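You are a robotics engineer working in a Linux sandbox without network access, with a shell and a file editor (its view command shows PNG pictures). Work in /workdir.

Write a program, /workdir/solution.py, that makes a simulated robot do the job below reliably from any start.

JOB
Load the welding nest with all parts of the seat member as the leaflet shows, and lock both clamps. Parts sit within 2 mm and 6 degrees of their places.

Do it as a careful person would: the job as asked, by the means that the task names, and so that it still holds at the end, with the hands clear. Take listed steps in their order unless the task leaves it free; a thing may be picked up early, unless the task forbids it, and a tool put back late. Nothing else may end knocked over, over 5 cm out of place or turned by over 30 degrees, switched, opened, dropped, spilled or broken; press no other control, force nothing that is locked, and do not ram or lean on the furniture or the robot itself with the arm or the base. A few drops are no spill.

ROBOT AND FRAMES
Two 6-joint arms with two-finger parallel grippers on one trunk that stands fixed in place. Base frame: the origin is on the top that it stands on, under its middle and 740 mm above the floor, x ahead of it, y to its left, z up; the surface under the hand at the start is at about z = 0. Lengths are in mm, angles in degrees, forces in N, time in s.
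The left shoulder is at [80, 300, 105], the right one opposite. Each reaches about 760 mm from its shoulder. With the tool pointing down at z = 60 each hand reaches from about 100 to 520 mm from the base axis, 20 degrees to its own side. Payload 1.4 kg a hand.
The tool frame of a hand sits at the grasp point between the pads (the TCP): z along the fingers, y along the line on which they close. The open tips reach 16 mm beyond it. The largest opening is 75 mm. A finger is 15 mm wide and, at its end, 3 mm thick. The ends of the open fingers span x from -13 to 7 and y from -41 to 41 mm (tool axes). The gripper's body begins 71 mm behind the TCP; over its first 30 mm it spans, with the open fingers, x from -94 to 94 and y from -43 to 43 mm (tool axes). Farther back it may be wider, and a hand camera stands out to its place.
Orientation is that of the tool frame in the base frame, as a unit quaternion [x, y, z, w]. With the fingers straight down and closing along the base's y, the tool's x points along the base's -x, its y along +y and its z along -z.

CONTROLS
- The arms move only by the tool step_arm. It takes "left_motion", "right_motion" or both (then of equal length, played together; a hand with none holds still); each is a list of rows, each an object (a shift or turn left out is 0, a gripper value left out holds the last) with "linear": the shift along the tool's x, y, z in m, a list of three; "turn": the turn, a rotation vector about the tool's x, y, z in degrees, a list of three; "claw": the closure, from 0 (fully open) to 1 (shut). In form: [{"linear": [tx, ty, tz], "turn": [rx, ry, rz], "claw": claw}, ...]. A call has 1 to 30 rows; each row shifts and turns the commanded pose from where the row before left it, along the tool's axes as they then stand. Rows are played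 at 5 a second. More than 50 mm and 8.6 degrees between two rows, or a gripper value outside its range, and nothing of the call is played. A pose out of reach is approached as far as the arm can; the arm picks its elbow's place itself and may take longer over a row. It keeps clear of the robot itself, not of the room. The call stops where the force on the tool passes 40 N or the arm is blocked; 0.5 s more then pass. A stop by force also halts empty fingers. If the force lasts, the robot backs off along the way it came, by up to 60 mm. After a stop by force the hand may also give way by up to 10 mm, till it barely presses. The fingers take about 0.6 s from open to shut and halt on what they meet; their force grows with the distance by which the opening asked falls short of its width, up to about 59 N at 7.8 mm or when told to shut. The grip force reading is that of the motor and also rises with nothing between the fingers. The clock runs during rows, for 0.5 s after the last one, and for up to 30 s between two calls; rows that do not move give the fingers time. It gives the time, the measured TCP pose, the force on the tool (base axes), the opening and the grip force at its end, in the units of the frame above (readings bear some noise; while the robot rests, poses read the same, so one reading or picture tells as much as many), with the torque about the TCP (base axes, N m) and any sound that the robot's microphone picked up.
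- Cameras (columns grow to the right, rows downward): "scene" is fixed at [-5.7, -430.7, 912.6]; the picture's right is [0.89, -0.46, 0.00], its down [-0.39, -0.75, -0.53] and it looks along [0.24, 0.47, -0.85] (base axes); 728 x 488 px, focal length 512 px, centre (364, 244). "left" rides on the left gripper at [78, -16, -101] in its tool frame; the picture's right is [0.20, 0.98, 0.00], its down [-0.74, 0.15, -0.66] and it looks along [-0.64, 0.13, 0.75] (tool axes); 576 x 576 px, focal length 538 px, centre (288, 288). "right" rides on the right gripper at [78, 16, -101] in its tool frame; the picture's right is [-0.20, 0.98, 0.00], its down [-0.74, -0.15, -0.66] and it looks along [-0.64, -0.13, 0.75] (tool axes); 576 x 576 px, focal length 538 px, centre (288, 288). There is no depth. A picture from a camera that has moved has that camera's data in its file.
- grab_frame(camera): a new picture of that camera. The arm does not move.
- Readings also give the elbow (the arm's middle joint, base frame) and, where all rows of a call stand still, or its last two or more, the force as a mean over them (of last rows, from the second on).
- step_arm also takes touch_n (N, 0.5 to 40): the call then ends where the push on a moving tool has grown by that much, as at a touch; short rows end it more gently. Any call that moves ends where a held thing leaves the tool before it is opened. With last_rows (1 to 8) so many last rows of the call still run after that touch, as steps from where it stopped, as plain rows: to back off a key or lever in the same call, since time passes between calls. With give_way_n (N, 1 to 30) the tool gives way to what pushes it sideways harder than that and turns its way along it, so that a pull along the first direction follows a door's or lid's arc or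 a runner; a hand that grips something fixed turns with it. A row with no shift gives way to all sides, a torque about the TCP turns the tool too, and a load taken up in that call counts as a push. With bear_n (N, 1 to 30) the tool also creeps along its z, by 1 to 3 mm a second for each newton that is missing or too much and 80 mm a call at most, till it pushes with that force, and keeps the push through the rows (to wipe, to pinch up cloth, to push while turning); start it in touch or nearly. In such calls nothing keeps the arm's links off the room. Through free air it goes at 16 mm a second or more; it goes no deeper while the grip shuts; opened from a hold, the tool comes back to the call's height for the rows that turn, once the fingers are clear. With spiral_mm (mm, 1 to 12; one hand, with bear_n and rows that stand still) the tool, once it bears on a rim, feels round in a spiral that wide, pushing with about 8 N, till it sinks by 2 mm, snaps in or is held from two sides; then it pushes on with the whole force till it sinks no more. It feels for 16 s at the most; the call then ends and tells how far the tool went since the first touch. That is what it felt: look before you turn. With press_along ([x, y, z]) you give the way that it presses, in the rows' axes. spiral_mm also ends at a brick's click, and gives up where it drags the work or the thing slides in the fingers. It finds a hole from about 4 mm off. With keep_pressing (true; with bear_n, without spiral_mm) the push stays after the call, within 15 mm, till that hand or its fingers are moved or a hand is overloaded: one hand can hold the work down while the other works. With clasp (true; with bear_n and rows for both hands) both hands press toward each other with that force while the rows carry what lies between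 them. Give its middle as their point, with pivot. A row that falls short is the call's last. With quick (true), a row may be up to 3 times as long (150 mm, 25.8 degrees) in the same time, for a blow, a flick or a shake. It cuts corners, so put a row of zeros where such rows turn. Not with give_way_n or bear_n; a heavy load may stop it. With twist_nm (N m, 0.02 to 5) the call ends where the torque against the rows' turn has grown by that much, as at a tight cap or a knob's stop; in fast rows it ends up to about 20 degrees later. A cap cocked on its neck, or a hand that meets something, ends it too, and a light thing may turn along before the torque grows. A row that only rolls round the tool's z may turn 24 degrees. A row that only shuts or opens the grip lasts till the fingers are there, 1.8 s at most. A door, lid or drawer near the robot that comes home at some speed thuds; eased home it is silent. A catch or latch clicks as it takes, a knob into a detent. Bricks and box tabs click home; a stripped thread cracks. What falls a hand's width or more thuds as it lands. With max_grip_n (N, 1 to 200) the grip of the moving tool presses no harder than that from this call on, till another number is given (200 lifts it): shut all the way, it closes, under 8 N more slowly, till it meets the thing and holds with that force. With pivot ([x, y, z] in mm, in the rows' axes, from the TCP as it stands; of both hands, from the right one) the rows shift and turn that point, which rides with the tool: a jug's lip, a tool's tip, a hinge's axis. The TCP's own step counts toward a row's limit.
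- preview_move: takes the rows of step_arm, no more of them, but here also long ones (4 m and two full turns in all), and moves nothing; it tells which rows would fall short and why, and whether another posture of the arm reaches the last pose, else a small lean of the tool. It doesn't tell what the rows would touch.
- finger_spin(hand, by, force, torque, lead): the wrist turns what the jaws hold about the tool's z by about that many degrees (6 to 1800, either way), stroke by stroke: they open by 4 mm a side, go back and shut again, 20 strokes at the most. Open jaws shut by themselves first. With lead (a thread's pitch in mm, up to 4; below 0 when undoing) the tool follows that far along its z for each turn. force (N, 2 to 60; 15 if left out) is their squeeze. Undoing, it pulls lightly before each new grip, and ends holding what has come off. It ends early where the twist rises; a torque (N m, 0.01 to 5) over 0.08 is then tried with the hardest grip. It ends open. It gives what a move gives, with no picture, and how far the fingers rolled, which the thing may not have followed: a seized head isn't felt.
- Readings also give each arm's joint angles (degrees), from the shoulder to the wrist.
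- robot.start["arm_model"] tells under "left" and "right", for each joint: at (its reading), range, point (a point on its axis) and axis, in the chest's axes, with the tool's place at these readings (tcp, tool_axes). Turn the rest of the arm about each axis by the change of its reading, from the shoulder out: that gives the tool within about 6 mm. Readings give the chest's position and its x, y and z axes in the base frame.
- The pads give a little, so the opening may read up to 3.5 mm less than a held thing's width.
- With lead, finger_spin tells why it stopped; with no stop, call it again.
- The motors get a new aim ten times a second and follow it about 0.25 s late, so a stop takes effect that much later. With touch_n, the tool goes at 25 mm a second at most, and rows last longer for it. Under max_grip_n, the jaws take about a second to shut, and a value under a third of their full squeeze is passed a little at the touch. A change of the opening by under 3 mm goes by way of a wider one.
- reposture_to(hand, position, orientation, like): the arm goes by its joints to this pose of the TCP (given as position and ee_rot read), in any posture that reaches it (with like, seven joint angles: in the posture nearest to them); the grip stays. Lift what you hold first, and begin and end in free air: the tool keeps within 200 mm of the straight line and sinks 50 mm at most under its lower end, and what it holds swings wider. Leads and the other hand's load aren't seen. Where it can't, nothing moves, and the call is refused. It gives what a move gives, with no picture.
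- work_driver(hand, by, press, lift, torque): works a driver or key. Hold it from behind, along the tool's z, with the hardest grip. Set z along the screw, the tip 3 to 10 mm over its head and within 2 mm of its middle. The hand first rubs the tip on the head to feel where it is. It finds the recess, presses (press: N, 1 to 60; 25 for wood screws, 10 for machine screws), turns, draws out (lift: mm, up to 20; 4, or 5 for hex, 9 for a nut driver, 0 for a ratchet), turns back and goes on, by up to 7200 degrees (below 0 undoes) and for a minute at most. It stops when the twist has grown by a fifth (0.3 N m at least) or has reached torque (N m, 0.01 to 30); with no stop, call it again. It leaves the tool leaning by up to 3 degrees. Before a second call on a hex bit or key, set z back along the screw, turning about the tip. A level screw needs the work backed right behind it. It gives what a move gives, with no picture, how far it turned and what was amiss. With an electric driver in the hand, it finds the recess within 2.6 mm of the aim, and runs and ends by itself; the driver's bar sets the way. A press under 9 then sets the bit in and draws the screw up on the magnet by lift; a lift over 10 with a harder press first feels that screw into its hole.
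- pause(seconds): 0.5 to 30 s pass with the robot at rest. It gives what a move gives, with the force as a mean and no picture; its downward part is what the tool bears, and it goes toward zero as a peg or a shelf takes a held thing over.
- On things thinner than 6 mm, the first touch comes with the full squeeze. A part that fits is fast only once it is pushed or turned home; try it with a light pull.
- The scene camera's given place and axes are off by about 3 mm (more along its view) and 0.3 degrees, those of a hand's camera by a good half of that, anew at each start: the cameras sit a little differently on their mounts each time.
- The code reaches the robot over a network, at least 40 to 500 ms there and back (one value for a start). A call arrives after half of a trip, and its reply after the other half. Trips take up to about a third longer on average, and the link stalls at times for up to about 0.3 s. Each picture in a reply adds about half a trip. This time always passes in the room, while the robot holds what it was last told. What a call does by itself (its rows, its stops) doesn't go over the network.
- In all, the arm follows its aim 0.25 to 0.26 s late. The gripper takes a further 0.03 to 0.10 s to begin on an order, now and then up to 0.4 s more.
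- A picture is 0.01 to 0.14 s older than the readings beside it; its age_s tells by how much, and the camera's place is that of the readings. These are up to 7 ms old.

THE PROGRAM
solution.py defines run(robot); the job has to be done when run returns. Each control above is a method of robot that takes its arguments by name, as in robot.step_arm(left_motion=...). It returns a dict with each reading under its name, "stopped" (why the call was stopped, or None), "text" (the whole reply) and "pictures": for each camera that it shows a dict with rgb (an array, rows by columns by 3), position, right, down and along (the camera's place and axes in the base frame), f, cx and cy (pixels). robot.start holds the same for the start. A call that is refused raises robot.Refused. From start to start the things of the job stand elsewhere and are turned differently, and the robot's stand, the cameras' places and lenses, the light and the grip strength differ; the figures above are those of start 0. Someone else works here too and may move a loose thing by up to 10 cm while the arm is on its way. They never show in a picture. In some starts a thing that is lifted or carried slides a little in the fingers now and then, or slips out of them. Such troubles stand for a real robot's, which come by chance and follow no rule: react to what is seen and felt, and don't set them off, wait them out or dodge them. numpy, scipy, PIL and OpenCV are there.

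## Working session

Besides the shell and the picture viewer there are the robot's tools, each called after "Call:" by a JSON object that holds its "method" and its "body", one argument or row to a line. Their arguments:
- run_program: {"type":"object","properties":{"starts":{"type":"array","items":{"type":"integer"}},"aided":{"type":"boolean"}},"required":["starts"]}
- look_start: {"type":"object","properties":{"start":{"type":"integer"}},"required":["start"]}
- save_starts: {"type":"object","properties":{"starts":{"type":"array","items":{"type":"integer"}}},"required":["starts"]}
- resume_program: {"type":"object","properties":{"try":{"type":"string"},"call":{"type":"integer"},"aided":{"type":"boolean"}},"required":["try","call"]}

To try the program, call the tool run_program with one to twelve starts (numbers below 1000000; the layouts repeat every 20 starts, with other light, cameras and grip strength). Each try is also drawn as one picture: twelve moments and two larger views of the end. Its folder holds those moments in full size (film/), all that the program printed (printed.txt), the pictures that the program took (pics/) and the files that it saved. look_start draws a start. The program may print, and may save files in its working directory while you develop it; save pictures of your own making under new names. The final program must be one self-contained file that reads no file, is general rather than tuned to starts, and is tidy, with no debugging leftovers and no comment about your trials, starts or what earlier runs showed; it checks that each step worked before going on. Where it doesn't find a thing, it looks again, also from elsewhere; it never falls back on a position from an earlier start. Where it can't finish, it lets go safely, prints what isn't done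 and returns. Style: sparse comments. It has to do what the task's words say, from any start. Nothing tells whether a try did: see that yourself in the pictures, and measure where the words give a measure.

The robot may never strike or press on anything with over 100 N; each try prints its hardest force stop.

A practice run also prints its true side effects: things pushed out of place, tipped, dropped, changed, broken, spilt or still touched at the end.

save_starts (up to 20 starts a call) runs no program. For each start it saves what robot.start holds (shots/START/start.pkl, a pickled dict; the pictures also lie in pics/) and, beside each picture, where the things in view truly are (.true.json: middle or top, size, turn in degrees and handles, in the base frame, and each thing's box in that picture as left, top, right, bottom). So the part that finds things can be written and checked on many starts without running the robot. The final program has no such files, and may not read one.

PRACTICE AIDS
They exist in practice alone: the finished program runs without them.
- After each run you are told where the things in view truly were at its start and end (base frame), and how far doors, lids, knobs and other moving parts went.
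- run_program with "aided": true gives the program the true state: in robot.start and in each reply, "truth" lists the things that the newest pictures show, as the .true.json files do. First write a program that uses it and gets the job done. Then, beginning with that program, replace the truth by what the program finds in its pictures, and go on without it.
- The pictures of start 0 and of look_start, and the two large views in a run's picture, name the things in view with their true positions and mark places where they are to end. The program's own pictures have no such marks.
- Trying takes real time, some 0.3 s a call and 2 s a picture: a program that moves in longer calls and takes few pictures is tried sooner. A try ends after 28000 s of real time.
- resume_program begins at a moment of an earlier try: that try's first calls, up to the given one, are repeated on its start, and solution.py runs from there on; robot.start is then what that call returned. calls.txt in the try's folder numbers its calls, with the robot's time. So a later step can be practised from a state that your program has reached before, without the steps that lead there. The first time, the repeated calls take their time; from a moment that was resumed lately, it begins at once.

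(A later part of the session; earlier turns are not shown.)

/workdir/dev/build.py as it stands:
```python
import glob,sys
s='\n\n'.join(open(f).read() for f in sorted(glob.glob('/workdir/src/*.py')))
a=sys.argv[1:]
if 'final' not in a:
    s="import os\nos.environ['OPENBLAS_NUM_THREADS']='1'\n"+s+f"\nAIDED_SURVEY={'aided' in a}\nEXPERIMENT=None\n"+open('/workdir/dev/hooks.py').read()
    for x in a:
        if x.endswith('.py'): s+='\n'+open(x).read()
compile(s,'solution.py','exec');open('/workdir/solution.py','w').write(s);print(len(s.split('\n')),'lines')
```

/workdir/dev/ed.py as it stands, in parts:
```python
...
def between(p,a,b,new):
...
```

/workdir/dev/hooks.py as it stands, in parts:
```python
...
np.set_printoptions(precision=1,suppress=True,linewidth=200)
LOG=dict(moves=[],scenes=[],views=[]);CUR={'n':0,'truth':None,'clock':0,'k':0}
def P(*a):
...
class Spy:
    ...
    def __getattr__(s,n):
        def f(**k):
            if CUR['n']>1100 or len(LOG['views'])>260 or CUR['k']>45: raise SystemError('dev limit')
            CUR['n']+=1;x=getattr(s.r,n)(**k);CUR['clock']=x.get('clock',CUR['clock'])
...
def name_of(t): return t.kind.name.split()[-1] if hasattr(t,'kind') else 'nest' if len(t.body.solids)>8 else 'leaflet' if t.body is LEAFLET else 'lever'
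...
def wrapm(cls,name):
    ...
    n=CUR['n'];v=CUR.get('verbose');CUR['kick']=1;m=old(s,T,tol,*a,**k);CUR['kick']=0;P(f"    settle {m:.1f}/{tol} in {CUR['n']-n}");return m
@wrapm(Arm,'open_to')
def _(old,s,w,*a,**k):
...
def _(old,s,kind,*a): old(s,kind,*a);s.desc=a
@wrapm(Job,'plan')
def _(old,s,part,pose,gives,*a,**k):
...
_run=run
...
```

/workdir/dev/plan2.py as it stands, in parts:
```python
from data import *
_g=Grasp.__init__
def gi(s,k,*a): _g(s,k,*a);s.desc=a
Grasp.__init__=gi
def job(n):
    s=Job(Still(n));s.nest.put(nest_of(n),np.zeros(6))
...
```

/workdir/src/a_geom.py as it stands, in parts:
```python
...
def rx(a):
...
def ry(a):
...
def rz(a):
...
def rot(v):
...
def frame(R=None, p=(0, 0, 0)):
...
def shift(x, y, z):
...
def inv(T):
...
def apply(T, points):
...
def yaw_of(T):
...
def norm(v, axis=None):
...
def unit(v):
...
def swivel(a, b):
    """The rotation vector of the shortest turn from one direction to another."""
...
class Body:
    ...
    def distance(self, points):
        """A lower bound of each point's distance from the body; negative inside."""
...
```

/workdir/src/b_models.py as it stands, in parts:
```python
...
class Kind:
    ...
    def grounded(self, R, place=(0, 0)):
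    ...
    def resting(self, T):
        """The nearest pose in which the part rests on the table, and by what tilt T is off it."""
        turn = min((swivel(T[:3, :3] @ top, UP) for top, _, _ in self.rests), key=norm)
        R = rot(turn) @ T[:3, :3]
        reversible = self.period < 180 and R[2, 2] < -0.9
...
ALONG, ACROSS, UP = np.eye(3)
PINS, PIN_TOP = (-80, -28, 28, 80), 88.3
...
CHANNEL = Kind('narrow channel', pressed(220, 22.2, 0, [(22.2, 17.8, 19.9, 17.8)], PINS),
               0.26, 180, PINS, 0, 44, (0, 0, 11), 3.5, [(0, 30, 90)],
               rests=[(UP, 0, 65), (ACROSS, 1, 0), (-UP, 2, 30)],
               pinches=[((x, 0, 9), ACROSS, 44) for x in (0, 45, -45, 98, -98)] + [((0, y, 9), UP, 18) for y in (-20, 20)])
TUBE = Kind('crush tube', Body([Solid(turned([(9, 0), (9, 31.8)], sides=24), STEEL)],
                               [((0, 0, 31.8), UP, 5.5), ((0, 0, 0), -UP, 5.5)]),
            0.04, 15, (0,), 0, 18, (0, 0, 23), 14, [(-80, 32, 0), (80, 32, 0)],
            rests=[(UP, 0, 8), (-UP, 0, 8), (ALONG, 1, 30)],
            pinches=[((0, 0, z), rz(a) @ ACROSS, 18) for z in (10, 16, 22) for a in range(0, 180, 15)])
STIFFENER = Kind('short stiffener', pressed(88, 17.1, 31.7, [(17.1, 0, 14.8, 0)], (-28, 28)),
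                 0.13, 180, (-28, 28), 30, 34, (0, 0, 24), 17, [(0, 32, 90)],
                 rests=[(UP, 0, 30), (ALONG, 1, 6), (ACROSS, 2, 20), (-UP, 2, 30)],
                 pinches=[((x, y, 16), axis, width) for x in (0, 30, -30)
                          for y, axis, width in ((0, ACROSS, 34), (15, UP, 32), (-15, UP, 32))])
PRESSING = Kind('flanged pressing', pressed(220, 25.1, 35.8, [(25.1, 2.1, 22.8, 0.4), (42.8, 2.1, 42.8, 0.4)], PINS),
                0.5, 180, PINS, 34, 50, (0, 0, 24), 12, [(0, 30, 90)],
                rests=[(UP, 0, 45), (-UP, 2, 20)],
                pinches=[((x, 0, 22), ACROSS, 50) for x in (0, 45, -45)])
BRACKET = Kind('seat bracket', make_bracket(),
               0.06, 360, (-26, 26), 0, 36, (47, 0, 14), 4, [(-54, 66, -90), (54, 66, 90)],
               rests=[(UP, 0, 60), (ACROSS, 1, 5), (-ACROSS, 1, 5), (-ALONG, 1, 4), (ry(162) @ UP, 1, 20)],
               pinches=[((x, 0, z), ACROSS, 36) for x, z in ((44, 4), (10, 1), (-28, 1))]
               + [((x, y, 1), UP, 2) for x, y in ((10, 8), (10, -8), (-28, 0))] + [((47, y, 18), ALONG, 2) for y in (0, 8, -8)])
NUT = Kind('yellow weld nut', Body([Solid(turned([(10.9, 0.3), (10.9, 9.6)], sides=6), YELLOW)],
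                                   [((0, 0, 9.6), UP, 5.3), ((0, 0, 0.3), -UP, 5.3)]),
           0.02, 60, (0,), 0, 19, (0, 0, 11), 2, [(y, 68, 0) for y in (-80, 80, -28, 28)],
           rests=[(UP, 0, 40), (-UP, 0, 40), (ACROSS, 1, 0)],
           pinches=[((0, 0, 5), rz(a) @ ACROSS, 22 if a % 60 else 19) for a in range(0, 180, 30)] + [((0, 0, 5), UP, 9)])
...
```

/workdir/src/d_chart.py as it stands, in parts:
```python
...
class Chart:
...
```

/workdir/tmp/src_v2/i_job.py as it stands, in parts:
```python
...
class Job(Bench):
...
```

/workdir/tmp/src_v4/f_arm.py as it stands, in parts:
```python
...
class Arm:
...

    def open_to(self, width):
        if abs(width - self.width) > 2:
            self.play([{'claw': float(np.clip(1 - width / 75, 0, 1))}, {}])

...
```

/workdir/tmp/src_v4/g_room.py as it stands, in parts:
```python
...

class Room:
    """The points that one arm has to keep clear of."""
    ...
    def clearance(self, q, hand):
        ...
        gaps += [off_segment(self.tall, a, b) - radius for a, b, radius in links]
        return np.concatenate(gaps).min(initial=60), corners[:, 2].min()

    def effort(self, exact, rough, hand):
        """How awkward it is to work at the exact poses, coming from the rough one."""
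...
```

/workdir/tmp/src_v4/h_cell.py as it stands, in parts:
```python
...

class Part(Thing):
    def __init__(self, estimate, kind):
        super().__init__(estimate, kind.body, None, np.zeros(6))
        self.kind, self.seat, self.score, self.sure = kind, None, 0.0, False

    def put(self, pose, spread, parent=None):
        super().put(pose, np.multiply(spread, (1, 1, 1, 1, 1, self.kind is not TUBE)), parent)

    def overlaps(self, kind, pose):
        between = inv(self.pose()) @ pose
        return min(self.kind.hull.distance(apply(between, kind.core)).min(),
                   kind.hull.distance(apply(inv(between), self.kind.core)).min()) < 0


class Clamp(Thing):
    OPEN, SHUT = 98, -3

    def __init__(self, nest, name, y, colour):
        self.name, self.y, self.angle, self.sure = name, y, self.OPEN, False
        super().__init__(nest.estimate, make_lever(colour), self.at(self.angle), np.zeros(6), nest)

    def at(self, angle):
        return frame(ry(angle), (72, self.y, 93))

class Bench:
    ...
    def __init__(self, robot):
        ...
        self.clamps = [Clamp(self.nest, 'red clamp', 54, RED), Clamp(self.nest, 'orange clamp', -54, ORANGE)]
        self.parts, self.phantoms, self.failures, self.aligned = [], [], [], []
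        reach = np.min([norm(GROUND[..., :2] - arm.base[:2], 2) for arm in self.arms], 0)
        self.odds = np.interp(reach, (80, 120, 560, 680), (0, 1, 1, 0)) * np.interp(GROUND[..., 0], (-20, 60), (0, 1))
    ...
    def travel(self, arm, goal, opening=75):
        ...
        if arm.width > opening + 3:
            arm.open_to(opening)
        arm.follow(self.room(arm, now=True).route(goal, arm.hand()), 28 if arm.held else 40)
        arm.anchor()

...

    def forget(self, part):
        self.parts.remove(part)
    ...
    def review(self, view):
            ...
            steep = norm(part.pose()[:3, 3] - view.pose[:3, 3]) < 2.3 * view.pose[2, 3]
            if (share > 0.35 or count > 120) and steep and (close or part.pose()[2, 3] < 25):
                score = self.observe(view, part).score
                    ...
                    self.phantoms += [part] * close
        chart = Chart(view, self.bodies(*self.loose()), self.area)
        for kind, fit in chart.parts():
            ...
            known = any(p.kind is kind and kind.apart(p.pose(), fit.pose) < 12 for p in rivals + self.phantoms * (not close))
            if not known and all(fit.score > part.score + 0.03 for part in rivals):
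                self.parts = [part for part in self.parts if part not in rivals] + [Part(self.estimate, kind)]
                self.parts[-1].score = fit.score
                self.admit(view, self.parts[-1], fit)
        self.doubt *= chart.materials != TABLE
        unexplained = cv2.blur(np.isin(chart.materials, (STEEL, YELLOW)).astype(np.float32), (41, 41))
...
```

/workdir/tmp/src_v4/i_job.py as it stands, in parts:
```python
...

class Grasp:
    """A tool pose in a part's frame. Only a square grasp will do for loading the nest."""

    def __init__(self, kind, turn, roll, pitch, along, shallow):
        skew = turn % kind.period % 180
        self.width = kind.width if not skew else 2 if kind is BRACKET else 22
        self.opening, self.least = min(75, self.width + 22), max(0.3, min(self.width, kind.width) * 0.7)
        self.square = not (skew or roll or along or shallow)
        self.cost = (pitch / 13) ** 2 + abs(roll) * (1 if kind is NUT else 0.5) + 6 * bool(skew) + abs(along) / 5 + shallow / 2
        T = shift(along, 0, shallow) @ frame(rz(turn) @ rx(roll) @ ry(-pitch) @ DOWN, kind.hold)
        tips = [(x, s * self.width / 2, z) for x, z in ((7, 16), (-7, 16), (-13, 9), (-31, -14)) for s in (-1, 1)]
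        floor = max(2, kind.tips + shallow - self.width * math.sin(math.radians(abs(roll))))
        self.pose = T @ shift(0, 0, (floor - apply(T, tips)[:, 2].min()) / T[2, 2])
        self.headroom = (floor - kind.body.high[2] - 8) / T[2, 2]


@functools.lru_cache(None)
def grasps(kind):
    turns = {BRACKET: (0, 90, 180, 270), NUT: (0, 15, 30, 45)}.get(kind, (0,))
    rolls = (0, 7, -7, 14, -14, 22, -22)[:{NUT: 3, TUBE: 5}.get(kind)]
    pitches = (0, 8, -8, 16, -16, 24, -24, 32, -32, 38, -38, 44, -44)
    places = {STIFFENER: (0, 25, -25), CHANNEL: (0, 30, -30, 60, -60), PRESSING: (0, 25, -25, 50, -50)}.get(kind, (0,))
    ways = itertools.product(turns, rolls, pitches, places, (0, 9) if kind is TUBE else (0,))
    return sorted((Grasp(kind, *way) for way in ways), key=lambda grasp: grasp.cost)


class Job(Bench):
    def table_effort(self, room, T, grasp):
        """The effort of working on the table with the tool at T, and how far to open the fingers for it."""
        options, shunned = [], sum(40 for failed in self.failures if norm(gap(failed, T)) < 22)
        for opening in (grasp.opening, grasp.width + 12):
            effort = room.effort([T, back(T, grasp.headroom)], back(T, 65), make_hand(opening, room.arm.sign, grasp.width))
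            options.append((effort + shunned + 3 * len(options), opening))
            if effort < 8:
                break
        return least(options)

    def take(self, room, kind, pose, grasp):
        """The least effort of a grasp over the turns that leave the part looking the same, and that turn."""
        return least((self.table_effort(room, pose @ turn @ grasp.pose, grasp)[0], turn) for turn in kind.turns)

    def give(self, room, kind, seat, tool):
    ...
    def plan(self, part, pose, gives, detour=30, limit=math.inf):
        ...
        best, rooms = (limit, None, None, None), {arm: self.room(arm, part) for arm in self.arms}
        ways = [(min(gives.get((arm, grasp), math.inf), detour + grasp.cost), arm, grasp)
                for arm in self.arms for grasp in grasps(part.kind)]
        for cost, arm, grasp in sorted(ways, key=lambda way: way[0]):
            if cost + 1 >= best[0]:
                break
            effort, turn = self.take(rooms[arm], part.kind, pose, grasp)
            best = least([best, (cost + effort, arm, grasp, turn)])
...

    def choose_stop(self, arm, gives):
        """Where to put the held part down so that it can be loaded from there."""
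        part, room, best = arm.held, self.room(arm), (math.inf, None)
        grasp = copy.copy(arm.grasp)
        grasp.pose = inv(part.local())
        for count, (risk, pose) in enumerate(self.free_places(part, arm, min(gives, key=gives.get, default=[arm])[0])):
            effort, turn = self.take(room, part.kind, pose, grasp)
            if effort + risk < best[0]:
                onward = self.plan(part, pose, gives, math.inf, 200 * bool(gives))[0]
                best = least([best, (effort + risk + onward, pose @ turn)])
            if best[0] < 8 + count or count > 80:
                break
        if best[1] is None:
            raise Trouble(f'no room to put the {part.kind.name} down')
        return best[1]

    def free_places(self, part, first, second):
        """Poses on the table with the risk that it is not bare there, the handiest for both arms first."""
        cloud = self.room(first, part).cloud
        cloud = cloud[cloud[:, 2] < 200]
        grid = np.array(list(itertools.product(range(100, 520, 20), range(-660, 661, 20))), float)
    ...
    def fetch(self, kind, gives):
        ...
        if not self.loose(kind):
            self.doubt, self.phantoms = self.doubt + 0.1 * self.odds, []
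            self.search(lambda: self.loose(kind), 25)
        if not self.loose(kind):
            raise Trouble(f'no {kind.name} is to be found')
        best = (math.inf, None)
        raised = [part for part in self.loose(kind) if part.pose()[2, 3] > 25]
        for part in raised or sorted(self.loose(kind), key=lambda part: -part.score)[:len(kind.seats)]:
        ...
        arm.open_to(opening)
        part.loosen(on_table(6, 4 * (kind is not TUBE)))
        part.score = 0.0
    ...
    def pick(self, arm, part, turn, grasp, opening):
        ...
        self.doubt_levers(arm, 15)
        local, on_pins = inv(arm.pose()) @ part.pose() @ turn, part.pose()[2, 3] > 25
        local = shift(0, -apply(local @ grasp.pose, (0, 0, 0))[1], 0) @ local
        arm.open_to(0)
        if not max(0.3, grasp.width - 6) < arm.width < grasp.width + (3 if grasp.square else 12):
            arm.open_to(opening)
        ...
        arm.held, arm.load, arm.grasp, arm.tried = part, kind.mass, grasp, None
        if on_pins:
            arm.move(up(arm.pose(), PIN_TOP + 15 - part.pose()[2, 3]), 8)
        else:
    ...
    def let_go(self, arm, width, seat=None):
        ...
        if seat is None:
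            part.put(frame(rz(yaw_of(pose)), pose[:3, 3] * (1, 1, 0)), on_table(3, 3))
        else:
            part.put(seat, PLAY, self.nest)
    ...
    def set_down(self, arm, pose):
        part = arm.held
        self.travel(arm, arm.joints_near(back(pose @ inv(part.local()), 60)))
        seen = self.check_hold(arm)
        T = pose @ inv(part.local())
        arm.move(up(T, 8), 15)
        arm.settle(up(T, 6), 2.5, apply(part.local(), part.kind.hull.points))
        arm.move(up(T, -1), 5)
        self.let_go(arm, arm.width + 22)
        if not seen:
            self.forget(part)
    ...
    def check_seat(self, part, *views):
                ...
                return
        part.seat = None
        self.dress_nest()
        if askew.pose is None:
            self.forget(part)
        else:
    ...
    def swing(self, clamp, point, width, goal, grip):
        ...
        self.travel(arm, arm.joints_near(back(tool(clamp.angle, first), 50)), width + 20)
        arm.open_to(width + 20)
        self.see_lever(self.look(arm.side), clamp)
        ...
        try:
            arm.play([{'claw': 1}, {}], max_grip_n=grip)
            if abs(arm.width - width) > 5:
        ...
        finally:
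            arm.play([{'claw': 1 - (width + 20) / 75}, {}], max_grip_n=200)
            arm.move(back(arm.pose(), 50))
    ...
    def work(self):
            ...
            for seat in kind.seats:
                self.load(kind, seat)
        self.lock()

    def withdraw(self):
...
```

View /workdir/tmp/m.png

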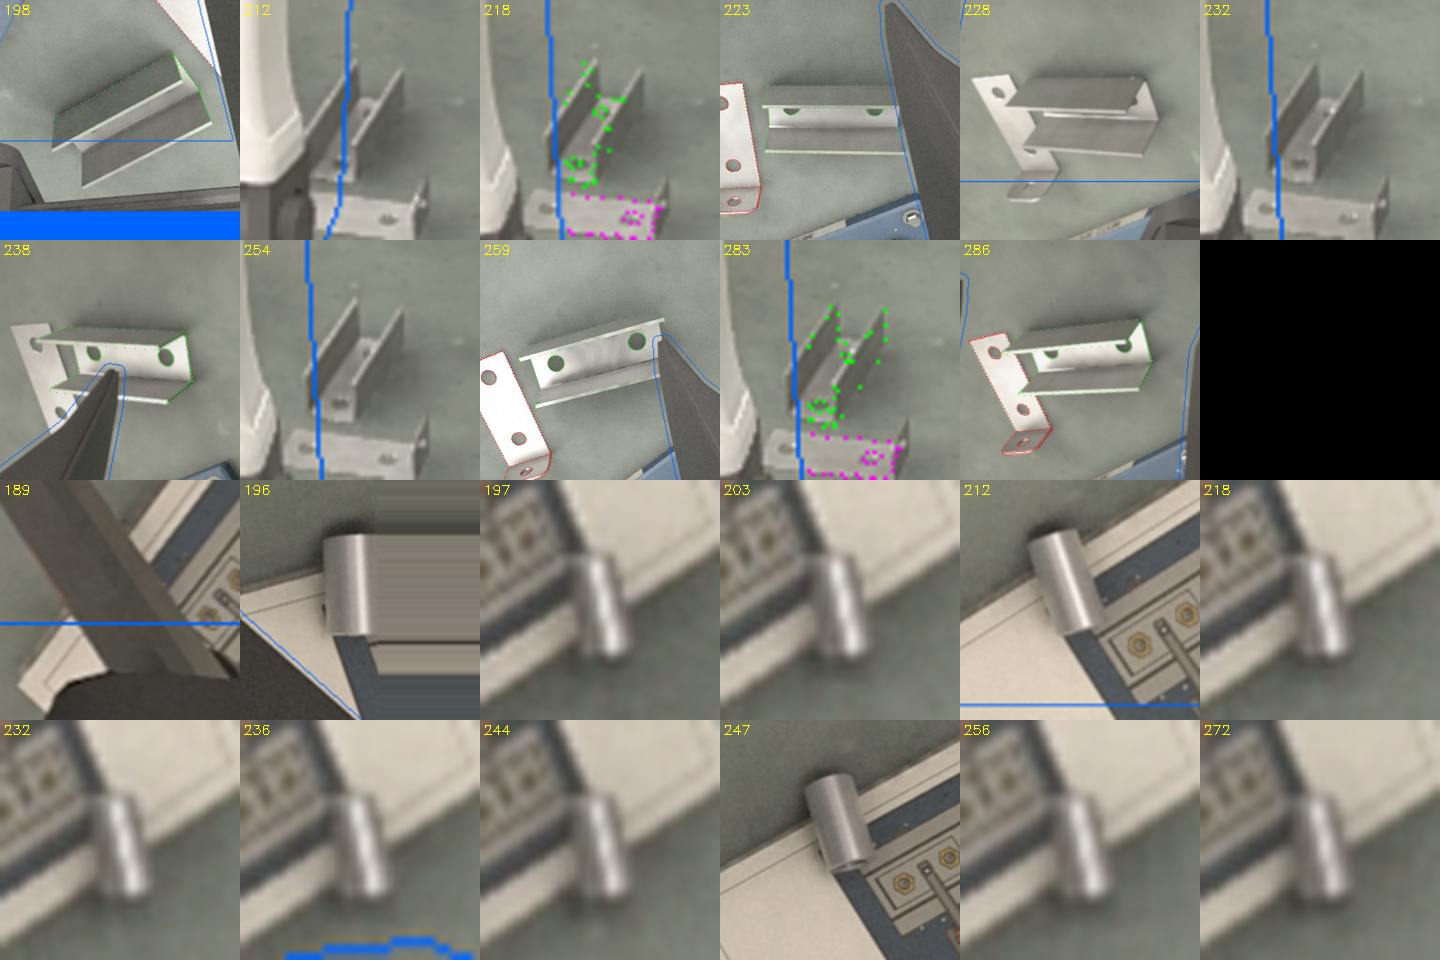

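```bash
cd /workdir; python3 - <<'E'
import sys;sys.path.insert(0,'/workdir/dev');from ed import *
# ---- parts
between('h_cell.py','class Part(Thing):','    def overlaps(','''class Part(Thing):
    """A loose part's spread is in the table's axes, however it lies. An upright tube's spin is left alone."""

    def __init__(self, estimate, kind):
        super().__init__(estimate, kind.body, None, np.zeros(6))
        self.kind, self.seat, self.score, self.sure = kind, None, 0.0, False
        self.lie, self.free = np.eye(4), np.ones(6)

    def put(self, pose, spread, parent=None):
        self.lie = np.eye(4) if parent else frame(pose[:3, :3]) @ shift(*np.negative(self.kind.middle))
        self.free[5] = self.kind is not TUBE or not upright(self.lie)
        super().put(pose @ inv(self.lie), self.free * spread, parent)

    def loosen(self, spread):
        super().loosen(self.free * spread)

    def local(self):
        return super().local() @ self.lie

    def raised(self):
        return self.cloud()[:, 2].min() > 8

''')
sub('h_cell.py','''class Part(Thing):''','''def upright(T):
    return T[2, 2] > 0.995


class Part(Thing):''',
'''        self.parts, self.phantoms, self.failures, self.aligned = [], [], [], []
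''','''        self.parts, self.phantoms, self.failures, self.aligned, self.fallen = [], [], [], [], set()
''',
'''    def forget(self, part):''','''    def take_in(self, view, kind, fit):
        part = Part(self.estimate, kind)
        pose, tilt = kind.resting(fit.pose)
        if kind in self.fallen and view.camera.parent and (tilt > 6 or fit.pose[2, 3] > pose[2, 3] + 9):
            part.put(fit.pose, [8, 8, 4, 6, 6, 6])
        else:
            part.put(pose, on_table(12, 3))
        part.score = fit.score
        self.parts.append(part)
        self.observe(view, part, 0.42, start=fit.pose)

    def forget(self, part):''',
'''(close or part.pose()[2, 3] < 25)''','''(close or upright(part.pose()) and not part.raised())''',
'''self.bodies(*self.loose()), self.area)''','''self.bodies(*self.loose()), self.area, self.fallen if close else ())''',
'''                self.parts = [part for part in self.parts if part not in rivals] + [Part(self.estimate, kind)]
                self.parts[-1].score = fit.score
                self.admit(view, self.parts[-1], fit)
''','''                self.parts = [part for part in self.parts if part not in rivals]
                self.take_in(view, kind, fit)
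''',
'''all(fit.score > part.score + 0.03 for part in rivals):''','''all(fit.score > p.score + 0.03 and (close or upright(p.pose())) for p in rivals):''')
sub('g_room.py','''corners[:, 2].min()

''','''lowest(hand, T)

''','''class Room:''','''def lowest(hand, T):
    """A hand's height above the table, with an allowance for how far its rear may be off."""
    return (apply(T, hand.points)[:, 2] + 0.04 * np.minimum(hand.points[:, 2], 0)).min()


class Room:''')
# ---- grasps
between('i_job.py','class Grasp:','class Job(','''class Grasp:
    """A tool pose in a part's frame, good at each of the turns. Only a square grasp is meant for loading."""

    def __init__(self, pose, width, cost, headroom, turns=(np.eye(4),), square=False):
        self.pose, self.width, self.cost, self.headroom, self.turns, self.square = pose, width, cost, headroom, turns, square
        self.opening, self.least = min(75, width + 22), max(0.3, width * 0.65)


def finger_tips(T, width):
    return apply(T, [(x, s * width / 2, z) for x, z in ((7, 16), (-7, 16), (-13, 9), (-31, -14)) for s in (-1, 1)])


@functools.lru_cache(None)
def grasps(kind):
    """The ways to take an upright part."""
    turns = {BRACKET: (0, 90, 180, 270), NUT: (0, 15, 30, 45)}.get(kind, (0,))
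    rolls = (0, 7, -7, 14, -14, 22, -22)[:{NUT: 3, TUBE: 5}.get(kind)]
    pitches = (0, 8, -8, 16, -16, 24, -24, 32, -32, 38, -38, 44, -44)
    places = {STIFFENER: (0, 25, -25), CHANNEL: (0, 30, -30, 60, -60), PRESSING: (0, 25, -25, 50, -50)}.get(kind, (0,))
    found = []
    for turn, roll, pitch, along, shallow in itertools.product(turns, rolls, pitches, places, (0, 9) if kind is TUBE else (0,)):
        skew = turn % kind.period % 180
        width = kind.width if not skew else 2 if kind is BRACKET else 22
        cost = (pitch / 13) ** 2 + abs(roll) * (1 if kind is NUT else 0.5) + 6 * bool(skew) + abs(along) / 5 + shallow / 2
        T = shift(along, 0, shallow) @ frame(rz(turn) @ rx(roll) @ ry(-pitch) @ DOWN, kind.hold)
        floor = max(2, kind.tips + shallow - width * math.sin(math.radians(abs(roll))))
        T = back(T, (finger_tips(T, width)[:, 2].min() - floor) / T[2, 2])
        headroom = (floor - kind.body.high[2] - 8) / T[2, 2]
        found.append(Grasp(T, width, cost, headroom, kind.turns, not (skew or roll or along or shallow)))
    return sorted(found, key=lambda grasp: grasp.cost)


def stances(kind, tool, width):
    """Poses in which a part held so can be let go on the table, each with its price, the cheapest first."""
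    found, hand = [], make_hand(width + 12, 0)
    for top, regrasps, most in kind.rests:
        R = rot(swivel(top, UP))
        lean = swivel(R @ tool[:3, 2], -UP)
        for tilt in np.linspace(0, min(most, norm(lean)), 2 + most // 10)[:None if norm(lean) > 35 else 1]:
            if norm(lean) - tilt < 75:
                pose = kind.grounded(rot(tilt * unit(lean)) @ R)
                fall = max(0, 1.5 - lowest(hand, pose @ tool))
                if fall < 3:
                    found.append((70 * regrasps + tilt / 2 + 4 * fall + max(0, norm(lean) - tilt - 40) / 3, up(pose, fall)))
    return sorted(found, key=lambda stance: stance[0])


@functools.lru_cache(None)
def pinches(kind, top, height):
    """The ways to take a tumbled part that has this direction up and its origin at this height."""
    found, pose = [], frame(rot(swivel(top, UP)), (0, 0, height))
    cloud = apply(pose, kind.body.cloud)
    pitches = (0, 12, -12, 24, -24, 32, -32, 38, -38, 44, -44)
    for (hold, axis, width), side, pitch, depth in itertools.product(kind.pinches, (1, -1), pitches, (10, 4)):
        y = side * pose[:3, :3] @ axis
        if abs(y[2]) > (0.55 if kind is TUBE else 0.75):
            continue
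        x = unit(np.cross(UP, y))
        T = back(frame(np.c_[x, y, np.cross(x, y)] @ ry(pitch), apply(pose, hold)), 16 - depth)
        short = max(0, (finger_tips(T, width + 12)[:, 2].min() - 1.5) / T[2, 2])
        T = back(T, short)
        if depth - short < 1.5 or make_hand(width + 12, 0).distance(apply(inv(T), cloud)).min() < 2:
            continue
        for price, _ in stances(kind, inv(pose) @ T, width)[:1]:
            leverage = kind.mass * norm(apply(pose, hold)[:2] - apply(pose, kind.middle)[:2])
            headroom = min(55, (finger_tips(T, width)[:, 2].min() - cloud[:, 2].max() - 8) / T[2, 2])
            cost = price + (pitch / 13) ** 2 + 25 * abs(y[2]) + 10 - depth + short + leverage
            found.append(Grasp(inv(pose) @ T, width, cost, headroom))
    return found


''')
sub('i_job.py','''    def take(self, room, kind, pose, grasp):
        """The least effort of a grasp over the turns that leave the part looking the same, and that turn."""
        return least((self.table_effort(room, pose @ turn @ grasp.pose, grasp)[0], turn) for turn in kind.turns)
''','''    def take(self, room, pose, grasp):
        """The least effort of a grasp over its turns, and that turn."""
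        return least((self.table_effort(room, pose @ turn @ grasp.pose, grasp)[0], turn) for turn in grasp.turns)
''',
'''        ways = [(min(gives.get((arm, grasp), math.inf), detour + grasp.cost), arm, grasp)
                for arm in self.arms for grasp in grasps(part.kind)]
''','''        if upright(pose):
            ways = [(min(gives.get((arm, grasp), math.inf), detour + grasp.cost), arm, grasp)
                    for arm in self.arms for grasp in grasps(part.kind)]
        else:
            choice = pinches(part.kind, tuple(pose[2, :3].round(2)), round(pose[2, 3], 1))
            cheapest = min((grasp.cost for grasp in choice), default=0)
            ways = [(grasp.cost - cheapest, arm, grasp) for arm in self.arms for grasp in choice]
''','self.take(rooms[arm], part.kind, pose, grasp)','self.take(rooms[arm], pose, grasp)')
between('i_job.py','    def choose_stop(','    def free_places(','''    def choose_stop(self, arm, gives):
        """Where and how to put the held part down so that it comes nearer to being loaded."""
        part, room, best = arm.held, self.room(arm), (math.inf, None)
        kind, tool = part.kind, inv(part.local())
        for price, stance in stances(kind, tool, arm.grasp.width):
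            if price + 20 > best[0]:
                break
            grasp = Grasp(stance @ tool, arm.grasp.width, 0, arm.grasp.headroom, kind.turns)
            for count, (risk, pose) in enumerate(self.free_places(part, arm, min(gives, key=gives.get, default=[arm])[0])):
                effort, turn = self.take(room, pose, grasp)
                if price + effort + risk < best[0]:
                    onward = self.plan(part, kind.resting(pose @ turn @ stance)[0], gives, math.inf, 200 * bool(gives))[0]
                    best = least([best, (price + effort + risk + onward, pose @ turn @ stance)])
                if best[0] < price + 8 + count or count > 80:
                    break
        if best[1] is None:
            raise Trouble(f'no room to put the {kind.name} down')
        return best[1]

''')
sub('i_job.py','''            self.doubt, self.phantoms = self.doubt + 0.1 * self.odds, []
''','''            self.doubt, self.phantoms = self.doubt + 0.1 * self.odds, []
            self.fallen.add(kind)
''',
'if part.pose()[2, 3] > 25]','if part.raised()]',
'part.loosen(on_table(6, 4 * (kind is not TUBE)))','part.loosen(on_table(6, 4))',
'''local, on_pins = inv(arm.pose()) @ part.pose() @ turn, part.pose()[2, 3] > 25''','''local, raised = inv(arm.pose()) @ part.pose() @ turn, part.raised()''',
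'''        if on_pins:
            arm.move(up(arm.pose(), PIN_TOP + 15 - part.pose()[2, 3]), 8)''','''        if raised:
            arm.move(up(arm.pose(), max(20, PIN_TOP + 15 - part.cloud()[:, 2].min())), 8)''',
'''        arm.open_to(0)
''','''        if not grasp.square:
            arm.play([{'claw': 1}, {}], max_grip_n=7)
        arm.open_to(0)
''',
'''            arm.open_to(opening)
            raise Trouble(f'the fingers missed''','''            arm.open_to(opening)
            self.fallen.add(kind)
            raise Trouble(f'the fingers missed''',
'''            part.put(frame(rz(yaw_of(pose)), pose[:3, 3] * (1, 1, 0)), on_table(3, 3))
''','''            pose, tilt = part.kind.resting(pose)
            part.put(pose, on_table(3, 3) * (1 + tilt / 30))
''',
'''        self.travel(arm, arm.joints_near(back(pose @ inv(part.local()), 60)))
''','''        self.travel(arm, arm.joints_near(up(back(pose @ inv(part.local()), 35), 25)))
''',
'''        self.let_go(arm, arm.width + 22)
''','''        self.let_go(arm, self.table_effort(self.room(arm), T, arm.grasp)[1])
''',
'''                    part = arm.held
                    self.let_go(arm, arm.width + 14, arm.tried)
                    if arm.tried is None:
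                        self.forget(part)
''','''                    part = arm.held
                    over = arm.tried is not None and norm((self.nest.pose() @ arm.tried - part.pose())[:2, 3]) < 25
                    self.fallen.add(part.kind)
                    self.let_go(arm, arm.width + 14, arm.tried if over else None)
                    if not over:
                        self.forget(part)
''',
'''        part.seat = None
        self.dress_nest()
''','''        part.seat = None
        self.fallen.add(part.kind)
        self.dress_nest()
''',
'''                self.load(kind, seat)
''','''                self.load(kind, seat)
            self.fallen.discard(kind)
''')
sub('f_arm.py',"""self.play([{'claw': float(np.clip(1 - width / 75, 0, 1))}, {}])""","""self.play([{'claw': float(np.clip(1 - width / 75, 0, 1))}, {}], max_grip_n=200)""",
"""    def open_to(self, width):
""","""    def shut(self, force=200):
        self.play([{'claw': 1}, {}], max_grip_n=force)

    def open_to(self, width):
""")
sub('i_job.py',"""            arm.play([{'claw': 1}, {}], max_grip_n=7)
        arm.open_to(0)
""","""            arm.shut(7)
        arm.shut()
""","arm.play([{'claw': 1}, {}], max_grip_n=grip)","arm.shut(grip)","arm.play([{'claw': 1 - (width + 20) / 75}, {}], max_grip_n=200)","arm.open_to(width + 20)")
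sub('b_models.py','''        turn = min((swivel(T[:3, :3] @ top, UP) for top, _, _ in self.rests), key=norm)
''','''        turns = [(swivel(T[:3, :3] @ top, UP), tilt) for top, _, tilt in self.rests]
        turn = least((norm(turn) / (tilt + 8), turn) for turn, tilt in turns)[1]
''','The nearest pose in which the part rests on the table, and by what tilt T is off it.','The pose in which the part comes to rest on the table, and by what tilt T is off it.')
between('/workdir/dev/hooks.py',"@wrapm(Arm,'open_to')","@wrapm(Job,'plan')","""@wrapm(Arm,'shut')
def _(old,s,*a):
    old(s,*a);P('    width',s.width,*a)
Grasp.desc=property(lambda g:f"w{g.width} {'square' if g.square else ''} cost {g.cost:.0f} at {g.pose[:3,3].round()} z {g.pose[:3,2]*10}")
""")
sub('/workdir/dev/plan2.py','''_g=Grasp.__init__
def gi(s,k,*a): _g(s,k,*a);s.desc=a
Grasp.__init__=gi
''','''Grasp.desc=property(lambda g:f"w{g.width} {'square' if g.square else ''} cost {g.cost:.0f} at {g.pose[:3,3].round()}")
''')
E
cat > dev/right0.py <<'E'
from plan2 import *
lean=lambda T:round(norm(swivel(T[:3,2],-UP)))
for k in KINDS:
    for pose in k.tumbled[::24]:
        t=time.time();G=pinches(k,tuple(pose[2,:3].round(2)),round(pose[2,3],1));G=sorted(G,key=lambda g:g.cost)
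        print(k.name,pose[2,:3].round(2),len(G),f'{time.time()-t:.1f}s',[round(g.cost) for g in G[::max(1,len(G)//12)]])
        for g in G[:1]:
            p,st=stances(k,g.pose,g.width)[0];r,tilt=k.resting(st)
            print('    ',g.desc,'pick lean',lean(pose@g.pose),'place lean',lean(st@g.pose),'roll',round((st@g.pose)[2,1],2),'->',r[2,:3].round(1),'tilt',round(tilt),'price',round(p))
E
python3 dev/right0.py
```

```text
narrow channel [0. 1. 0.] 42 0.1s [21, 21, 23, 23, 26, 27, 27, 28, 29, 29, 32, 32, 34, 37]
     w18  cost 21 at [-1. 26.  9.] pick lean 12 place lean 71 roll 0.95 -> [0. 0. 1.] tilt 19 price 20
narrow channel [ 0.  0. -1.] 196 0.2s [61, 86, 149, 154, 157, 160, 164, 166, 170, 172, 175, 178, 185]
     w44  cost 61 at [ 9.  0. -0.] pick lean 44 place lean 71 roll 0.0 -> [0. 0. 1.] tilt 65 price 43
crush tube [1. 0. 0.] 204 0.9s [19, 20, 20, 22, 75, 77, 79, 82, 83, 85, 85, 85]
     w18  cost 19 at [9. 0. 3.] pick lean 38 place lean 52 roll 0.0 -> [0. 0. 1.] tilt 0 price 4
crush tube [0.5  0.   0.87] 1512 11.4s [0, 9, 12, 14, 16, 18, 19, 21, 24, 27, 42, 91]
     w18  cost 0 at [ 3. -0. 21.] pick lean 0 place lean 30 roll 0.0 -> [0. 0. 1.] tilt 0 price 0
crush tube [0.87 0.   0.5 ] 628 4.5s [3, 12, 15, 18, 20, 23, 77, 82, 86, 88, 90, 93, 100]
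     w18  cost 3 at [ 4.  0. 21.] pick lean 24 place lean 36 roll 0.0 -> [0. 0. 1.] tilt 0 price 0
short stiffener [1. 0. 0.] 369 0.8s [13, 19, 22, 26, 28, 31, 32, 34, 37, 40, 77, 80, 89]
     w34  cost 13 at [ 5.  0. 19.] pick lean 32 place lean 50 roll -0.0 -> [0. 0. 1.] tilt 7 price 7
short stiffener [0. 1. 0.] 132 0.3s [21, 25, 26, 28, 30, 30, 31, 33, 34, 36, 37, 39]
     w32  cost 21 at [-1. 21. 16.] pick lean 12 place lean 67 roll 0.92 -> [0. 0. 1.] tilt 23 price 20
short stiffener [ 0.  0. -1.] 132 0.2s [82, 83, 86, 87, 89, 92, 93, 94, 143, 146, 150, 152]
     w34  cost 82 at [-3. -0. 11.] pick lean 32 place lean 58 roll 0.0 -> [-1.  0. -0.] tilt 0 price 76
flanged pressing [ 0.  0. -1.] 64 0.2s [140, 141, 147, 149, 155, 163, 163, 166, 169, 169, 172, 172, 177]
     w50  cost 140 at [ 0.  0. 16.] pick lean 0 place lean 0 roll 0.0 -> [ 0. -0. -1.] tilt 0 price 140
seat bracket [0. 1. 0.] 163 0.4s [16, 21, 23, 24, 25, 28, 29, 31, 32, 33, 35, 37, 39]
     w2  cost 16 at [47. 13. 21.] pick lean 32 place lean 50 roll 0.0 -> [0. 0. 1.] tilt 8 price 7
seat bracket [ 0. -1.  0.] 163 0.3s [16, 21, 23, 24, 25, 28, 29, 31, 32, 33, 35, 37, 39]
     w2  cost 16 at [ 47. -13.  21.] pick lean 32 place lean 50 roll 0.0 -> [0. 0. 1.] tilt 8 price 7
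seat bracket [-1.  0.  0.] 220 0.4s [16, 21, 22, 25, 26, 28, 30, 31, 33, 36, 39, 50, 90]
     w36  cost 16 at [-33.  -0.   4.] pick lean 32 place lean 41 roll 0.0 -> [-0.  0.  1.] tilt 17 price 9
seat bracket [ 0.31  0.   -0.95] 100 0.2s [48, 54, 70, 73, 76, 76, 78, 79, 80, 81, 82, 85, 89]
     w36  cost 48 at [15. -0. -2.] pick lean 44 place lean 58 roll 0.0 -> [0. 0. 1.] tilt 60 price 36
yellow weld nut [0. 1. 0.] 88 0.2s [21, 23, 23, 24, 25, 25, 44, 49, 74, 76, 78, 84, 87]
     w22  cost 21 at [ 0. 10. 11.] pick lean 32 place lean 42 roll -0.0 -> [-0.  0.  1.] tilt 16 price 9
yellow weld nut [0.5  0.   0.87] 64 0.2s [9, 12, 13, 15, 15, 16, 18, 18, 18, 19, 20, 24, 34]
     w19  cost 9 at [ 1. -0. 17.] pick lean 24 place lean 6 roll 0.0 -> [0. 0. 1.] tilt 0 price 0
yellow weld nut [0.87 0.   0.5 ] 93 0.3s [15, 19, 20, 24, 25, 30, 33, 35, 43, 58, 58, 60, 60, 89]
     w19  cost 15 at [ 9.  0. 13.] pick lean 12 place lean 40 roll -0.0 -> [0. 0. 1.] tilt 8 price 8
```

```bash
cd /workdir; cat > dev/x_drop.py <<'E'
RNG={};DROPS={}
LIMITS[:]=3000,700,60
class Skip(Exception): pass
@wrapm(Arm,'play')
def _(old,s,rows,**k):
    moving=[i for i,r in enumerate(rows) if 'linear' in r]
    if s.held and len(moving)>3 and not CUR.get('nodrop') and DROPS.get(CUR['load'],0)<MOST:
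        low=s.held.cloud()[:,2].min();near=norm((s.held.pose()-CUR['job'].nest.pose())[:2,3]*(3,1))<120
        if low>(92 if near else 25):
            hit=[i for i in moving if RNG['r'].random()<RATE]
            if hit:
                i=hit[0];DROPS[CUR['load']]=DROPS.get(CUR['load'],0)+1;rows=(rows+[{}]*3)[:i+3];rows[i]={**rows[i],'claw':1-(s.width+16)/75}
                old(s,rows);P('  NOTE drop',name_of(s.held),'at',(s.held.pose()-CUR['job'].nest.pose())[:3,3],'from',low.round());CUR['dropped']=s.held.kind.name;CUR['told']=set()
                old(s,[{'claw':1},{}])
                s.aim,s.adrift=s.q.copy(),True;raise Trouble('drop did not take')
    return old(s,rows,**k)
@wrapm(Bench,'look')
def _(old,s,name):
    v=old(s,name)
    for t in v.truth or []:
        key=(t['name'],*np.round(np.array(t['centre'])/3))
        if key not in CUR.setdefault('known',set()):
            CUR['known'].add(key)
            if t['name']==CUR.get('dropped') and not s.holding(): P('  NOTE fell to',np.array(t['centre'])-CUR['job'].nest.pose()[:3,3].round(),'tilt',t['tilt']);CUR['dropped']=None
    return v
@wrapm(Job,'fetch')
def _(old,s,kind,gives):
    try: return old(s,kind,gives)
    except Trouble as e:
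        if 'to be found' in str(e): raise Skip()
        raise
@wrapm(Job,'load')
def _(old,s,kind,seat):
    CUR['load']=id(seat);CUR['k']=0
    try: old(s,kind,seat);P('  NOTE loaded',kind.name) if id(seat) in DROPS else 0
    except (Skip,Trouble) as e:
        P('  NOTE SKIPPED',kind.name,e);print('SKIPPED',kind.name,e)
        if kind in(CHANNEL,PRESSING) or s.holding(): raise Trouble('skipped')
Job.lock=lambda s:None
RATE,MOST=1/14,1
def EXPERIMENT(robot):
    RNG['r']=np.random.default_rng(int(abs(robot.start['pictures']['scene']['position'][0])*1000));_run(robot)
E
python3 - <<'E'
import sys;sys.path.insert(0,'/workdir/dev');from ed import *
sub('/workdir/dev/hooks.py',"CUR['n']>1100 or len(LOG['views'])>260 or CUR['k']>45","CUR['n']>LIMITS[0] or len(LOG['views'])>LIMITS[1] or CUR['k']>LIMITS[2]","LOG=dict(moves","LIMITS=[1300,320,60];LOG=dict(moves")
E
python3 dev/build.py dev/x_drop.py; df -h /workdir | tail -1
```

```text
2194 lines
/dev/vda        252G  4.6G   77G   6% /
```

Call:
{"method": "run_program", "body": {
  "starts": [0,1,4,6],
  "aided": true
}}

```text
start 0: the program ran to its end; ended at 878 s after 385 calls; force stops 0; side effects: none; picture: runs/026_start0/film.png
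truly, at the start (base frame, mm): narrow channel middle [132.0, 75.0, 9.0], turned -68.0 degrees; short stiffener middle [441.0, 422.0, 16.0], turned -177.0 degrees; flanged pressing middle [260.0, 389.0, 18.0], turned -70.0 degrees; seat bracket middle [503.0, 207.0, 15.0], turned 16.0 degrees; seat bracket middle [230.0, -145.0, 15.0], turned 81.0 degrees; yellow weld nut middle [199.0, -319.0, 5.0], turned 26.0 degrees; yellow weld nut middle [306.0, -106.0, 5.0], turned 12.0 degrees; yellow weld nut middle [506.0, 52.0, 5.0], turned -76.0 degrees; yellow weld nut middle [60.0, -113.0, 5.0], turned 172.0 degrees; red nest clamp middle [417.0, 154.0, 106.0], turned to 98.0 degrees (shut -3.0, open 98.0); orange nest clamp middle [417.0, 46.0, 106.0], turned to 98.0 degrees (shut -3.0, open 98.0); leaflet middle [696.0, 137.0, 133.0], turned -89.0 degrees
truly, at the end (base frame, mm): narrow channel middle [315.0, 100.0, 39.0], turned -90.0 degrees; short stiffener middle [441.0, 422.0, 16.0], turned -177.0 degrees; flanged pressing middle [260.0, 389.0, 18.0], turned -70.0 degrees; crush tube middle [315.0, 20.0, 48.0], turned 60.0 degrees; seat bracket middle [503.0, 207.0, 15.0], turned 16.0 degrees; crush tube middle [224.0, -169.0, 11.0], turned -85.0 degrees; seat bracket middle [230.0, -145.0, 15.0], turned 81.0 degrees; yellow weld nut middle [199.0, -319.0, 5.0], turned 26.0 degrees; yellow weld nut middle [306.0, -106.0, 5.0], turned 12.0 degrees; yellow weld nut middle [506.0, 52.0, 5.0], turned -76.0 degrees; red nest clamp middle [417.0, 154.0, 106.0], turned to 98.0 degrees (shut -3.0, open 98.0); orange nest clamp middle [417.0, 46.0, 106.0], turned to 98.0 degrees (shut -3.0, open 98.0)
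truly, parts that move: red nest clamp turns from -3 (shut) to 98 (open) degrees: 98 at the start, 98 to 98 on the way, 98 at the end; orange nest clamp turns from -3 (shut) to 98 (open) degrees: 98 at the start, 98 to 98 on the way, 98 at the end
EXC 385 SystemError('dev limit')

start 1: the program ran to its end; ended at 1743 s after 1027 calls; force stops 0; side effects: none; picture: runs/026_start1/film.png
truly, at the start (base frame, mm): narrow channel middle [157.0, 126.0, 9.0], turned -106.0 degrees; short stiffener middle [487.0, 292.0, 16.0], turned 59.0 degrees; flanged pressing middle [339.0, 395.0, 18.0], turned -119.0 degrees; crush tube middle [330.0, -363.0, 16.0], turned -161.0 degrees; seat bracket middle [175.0, -139.0, 15.0], turned -16.0 degrees; crush tube middle [300.0, -158.0, 16.0], turned 85.0 degrees; seat bracket middle [184.0, -226.0, 15.0], turned 167.0 degrees; yellow weld nut middle [434.0, -174.0, 5.0], turned -119.0 degrees; yellow weld nut middle [442.0, -373.0, 5.0], turned 114.0 degrees; yellow weld nut middle [471.0, -307.0, 5.0], turned -153.0 degrees; red nest clamp middle [417.0, 104.0, 106.0], turned to 98.0 degrees (shut -3.0, open 98.0); orange nest clamp middle [417.0, -4.0, 106.0], turned to 98.0 degrees (shut -3.0, open 98.0); leaflet middle [720.0, 123.0, 133.0], turned -95.0 degrees
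truly, at the end (base frame, mm): narrow channel middle [315.0, 50.0, 39.0], turned -90.0 degrees; flanged pressing middle [315.0, 50.0, 48.0], turned 90.0 degrees; seat bracket middle [315.0, -8.0, 82.0], turned -90.0 degrees; seat bracket middle [315.0, 108.0, 82.0], turned 90.0 degrees; yellow weld nut middle [315.0, 22.0, 74.0], turned 180.0 degrees; yellow weld nut middle [315.0, 130.0, 74.0], turned -119.0 degrees; yellow weld nut middle [315.0, 78.0, 74.0], turned -119.0 degrees; yellow weld nut middle [315.0, -30.0, 74.0], turned -120.0 degrees
truly, parts that move: red nest clamp turns from -3 (shut) to 98 (open) degrees: 98 at the start, 98 to 98 on the way, 98 at the end; orange nest clamp turns from -3 (shut) to 98 (open) degrees: 98 at the start, 98 to 98 on the way, 98 at the end
All parts are loaded and both clamps are locked.

start 4: the program ran to its end; ended at 1565 s after 837 calls; force stops 0; side effects: none; picture: runs/026_start4/film.png
truly, at the start (base frame, mm): narrow channel middle [101.0, 558.0, 9.0], turned -118.0 degrees; short stiffener middle [502.0, 430.0, 16.0], turned 37.0 degrees; flanged pressing middle [354.0, 659.0, 18.0], turned -96.0 degrees; crush tube middle [415.0, 109.0, 16.0], turned 109.0 degrees; seat bracket middle [332.0, 19.0, 15.0], turned -68.0 degrees; crush tube middle [309.0, 110.0, 16.0], turned -50.0 degrees; seat bracket middle [56.0, 112.0, 15.0], turned -41.0 degrees; yellow weld nut middle [166.0, 266.0, 5.0], turned -58.0 degrees; yellow weld nut middle [168.0, 171.0, 5.0], turned -15.0 degrees; yellow weld nut middle [463.0, 261.0, 5.0], turned -64.0 degrees; yellow weld nut middle [431.0, -112.0, 5.0], turned -47.0 degrees; orange nest clamp middle [417.0, 246.0, 107.0], turned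 to 97.2 degrees (shut -3.0, open 98.0); red nest clamp middle [417.0, 354.0, 106.0], turned to 98.0 degrees (shut -3.0, open 98.0); leaflet middle [716.0, 309.0, 133.0], turned -90.0 degrees
truly, at the end (base frame, mm): narrow channel middle [315.0, 300.0, 39.0], turned 90.0 degrees; flanged pressing middle [315.0, 300.0, 48.0], turned 90.0 degrees; seat bracket middle [315.0, 242.0, 82.0], turned -90.0 degrees; seat bracket middle [315.0, 358.0, 82.0], turned 90.0 degrees; yellow weld nut middle [315.0, 272.0, 74.0], turned 121.0 degrees; yellow weld nut middle [315.0, 220.0, 74.0], turned -120.0 degrees; yellow weld nut middle [315.0, 380.0, 74.0], turned 59.0 degrees; long copper arm middle [185.0, -878.0, 20.0], turned -90.0 degrees
truly, parts that move: orange nest clamp turns from -3 (shut) to 98 (open) degrees: 97.2 at the start, 97.2 to 97.2 on the way, 97.2 at the end; red nest clamp turns from -3 (shut) to 98 (open) degrees: 98 at the start, 97.4 to 98 on the way, 97.4 at the end
SKIPPED yellow weld nut 
All parts are loaded and both clamps are locked.

start 6: the program ran to its end; ended at 1158 s after 463 calls; force stops 0; side effects: none; picture: runs/026_start6/film.png
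truly, at the start (base frame, mm): narrow channel middle [168.0, 532.0, 9.0], turned -8.0 degrees; short stiffener middle [539.0, 410.0, 16.0], turned -74.0 degrees; flanged pressing middle [392.0, 519.0, 18.0], turned 66.0 degrees; crush tube middle [177.0, 242.0, 16.0], turned -97.0 degrees; seat bracket middle [220.0, -96.0, 15.0], turned -178.0 degrees; crush tube middle [444.0, 5.0, 16.0], turned 114.0 degrees; seat bracket middle [143.0, -187.0, 15.0], turned 73.0 degrees; yellow weld nut middle [216.0, 67.0, 5.0], turned -178.0 degrees; yellow weld nut middle [324.0, 19.0, 5.0], turned -92.0 degrees; red nest clamp middle [417.0, 254.0, 106.0], turned to 98.0 degrees (shut -3.0, open 98.0); orange nest clamp middle [417.0, 146.0, 106.0], turned to 98.0 degrees (shut -3.0, open 98.0)
truly, at the end (base frame, mm): narrow channel middle [315.0, 200.0, 39.0], turned -90.0 degrees; short stiffener middle [539.0, 410.0, 16.0], turned -74.0 degrees; flanged pressing middle [392.0, 519.0, 18.0], turned 66.0 degrees; crush tube middle [315.0, 120.0, 48.0], turned -179.0 degrees; seat bracket middle [220.0, -96.0, 15.0], turned -178.0 degrees; crush tube middle [575.0, 11.0, 9.0], turned 175.0 degrees; seat bracket middle [143.0, -187.0, 15.0], turned 73.0 degrees; yellow weld nut middle [216.0, 67.0, 5.0], turned -178.0 degrees; yellow weld nut middle [293.0, -184.0, 5.0], turned 2.0 degrees; yellow weld nut middle [324.0, 19.0, 5.0], turned -92.0 degrees; red nest clamp middle [417.0, 254.0, 106.0], turned to 98.0 degrees (shut -3.0, open 98.0); orange nest clamp middle [417.0, 146.0, 106.0], turned to 98.0 degrees (shut -3.0, open 98.0)
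truly, parts that move: red nest clamp turns from -3 (shut) to 98 (open) degrees: 98 at the start, 98 to 98 on the way, 98 at the end; orange nest clamp turns from -3 (shut) to 98 (open) degrees: 98 at the start, 98 to 98 on the way, 98 at the end
EXC 463 SystemError('dev limit')
```

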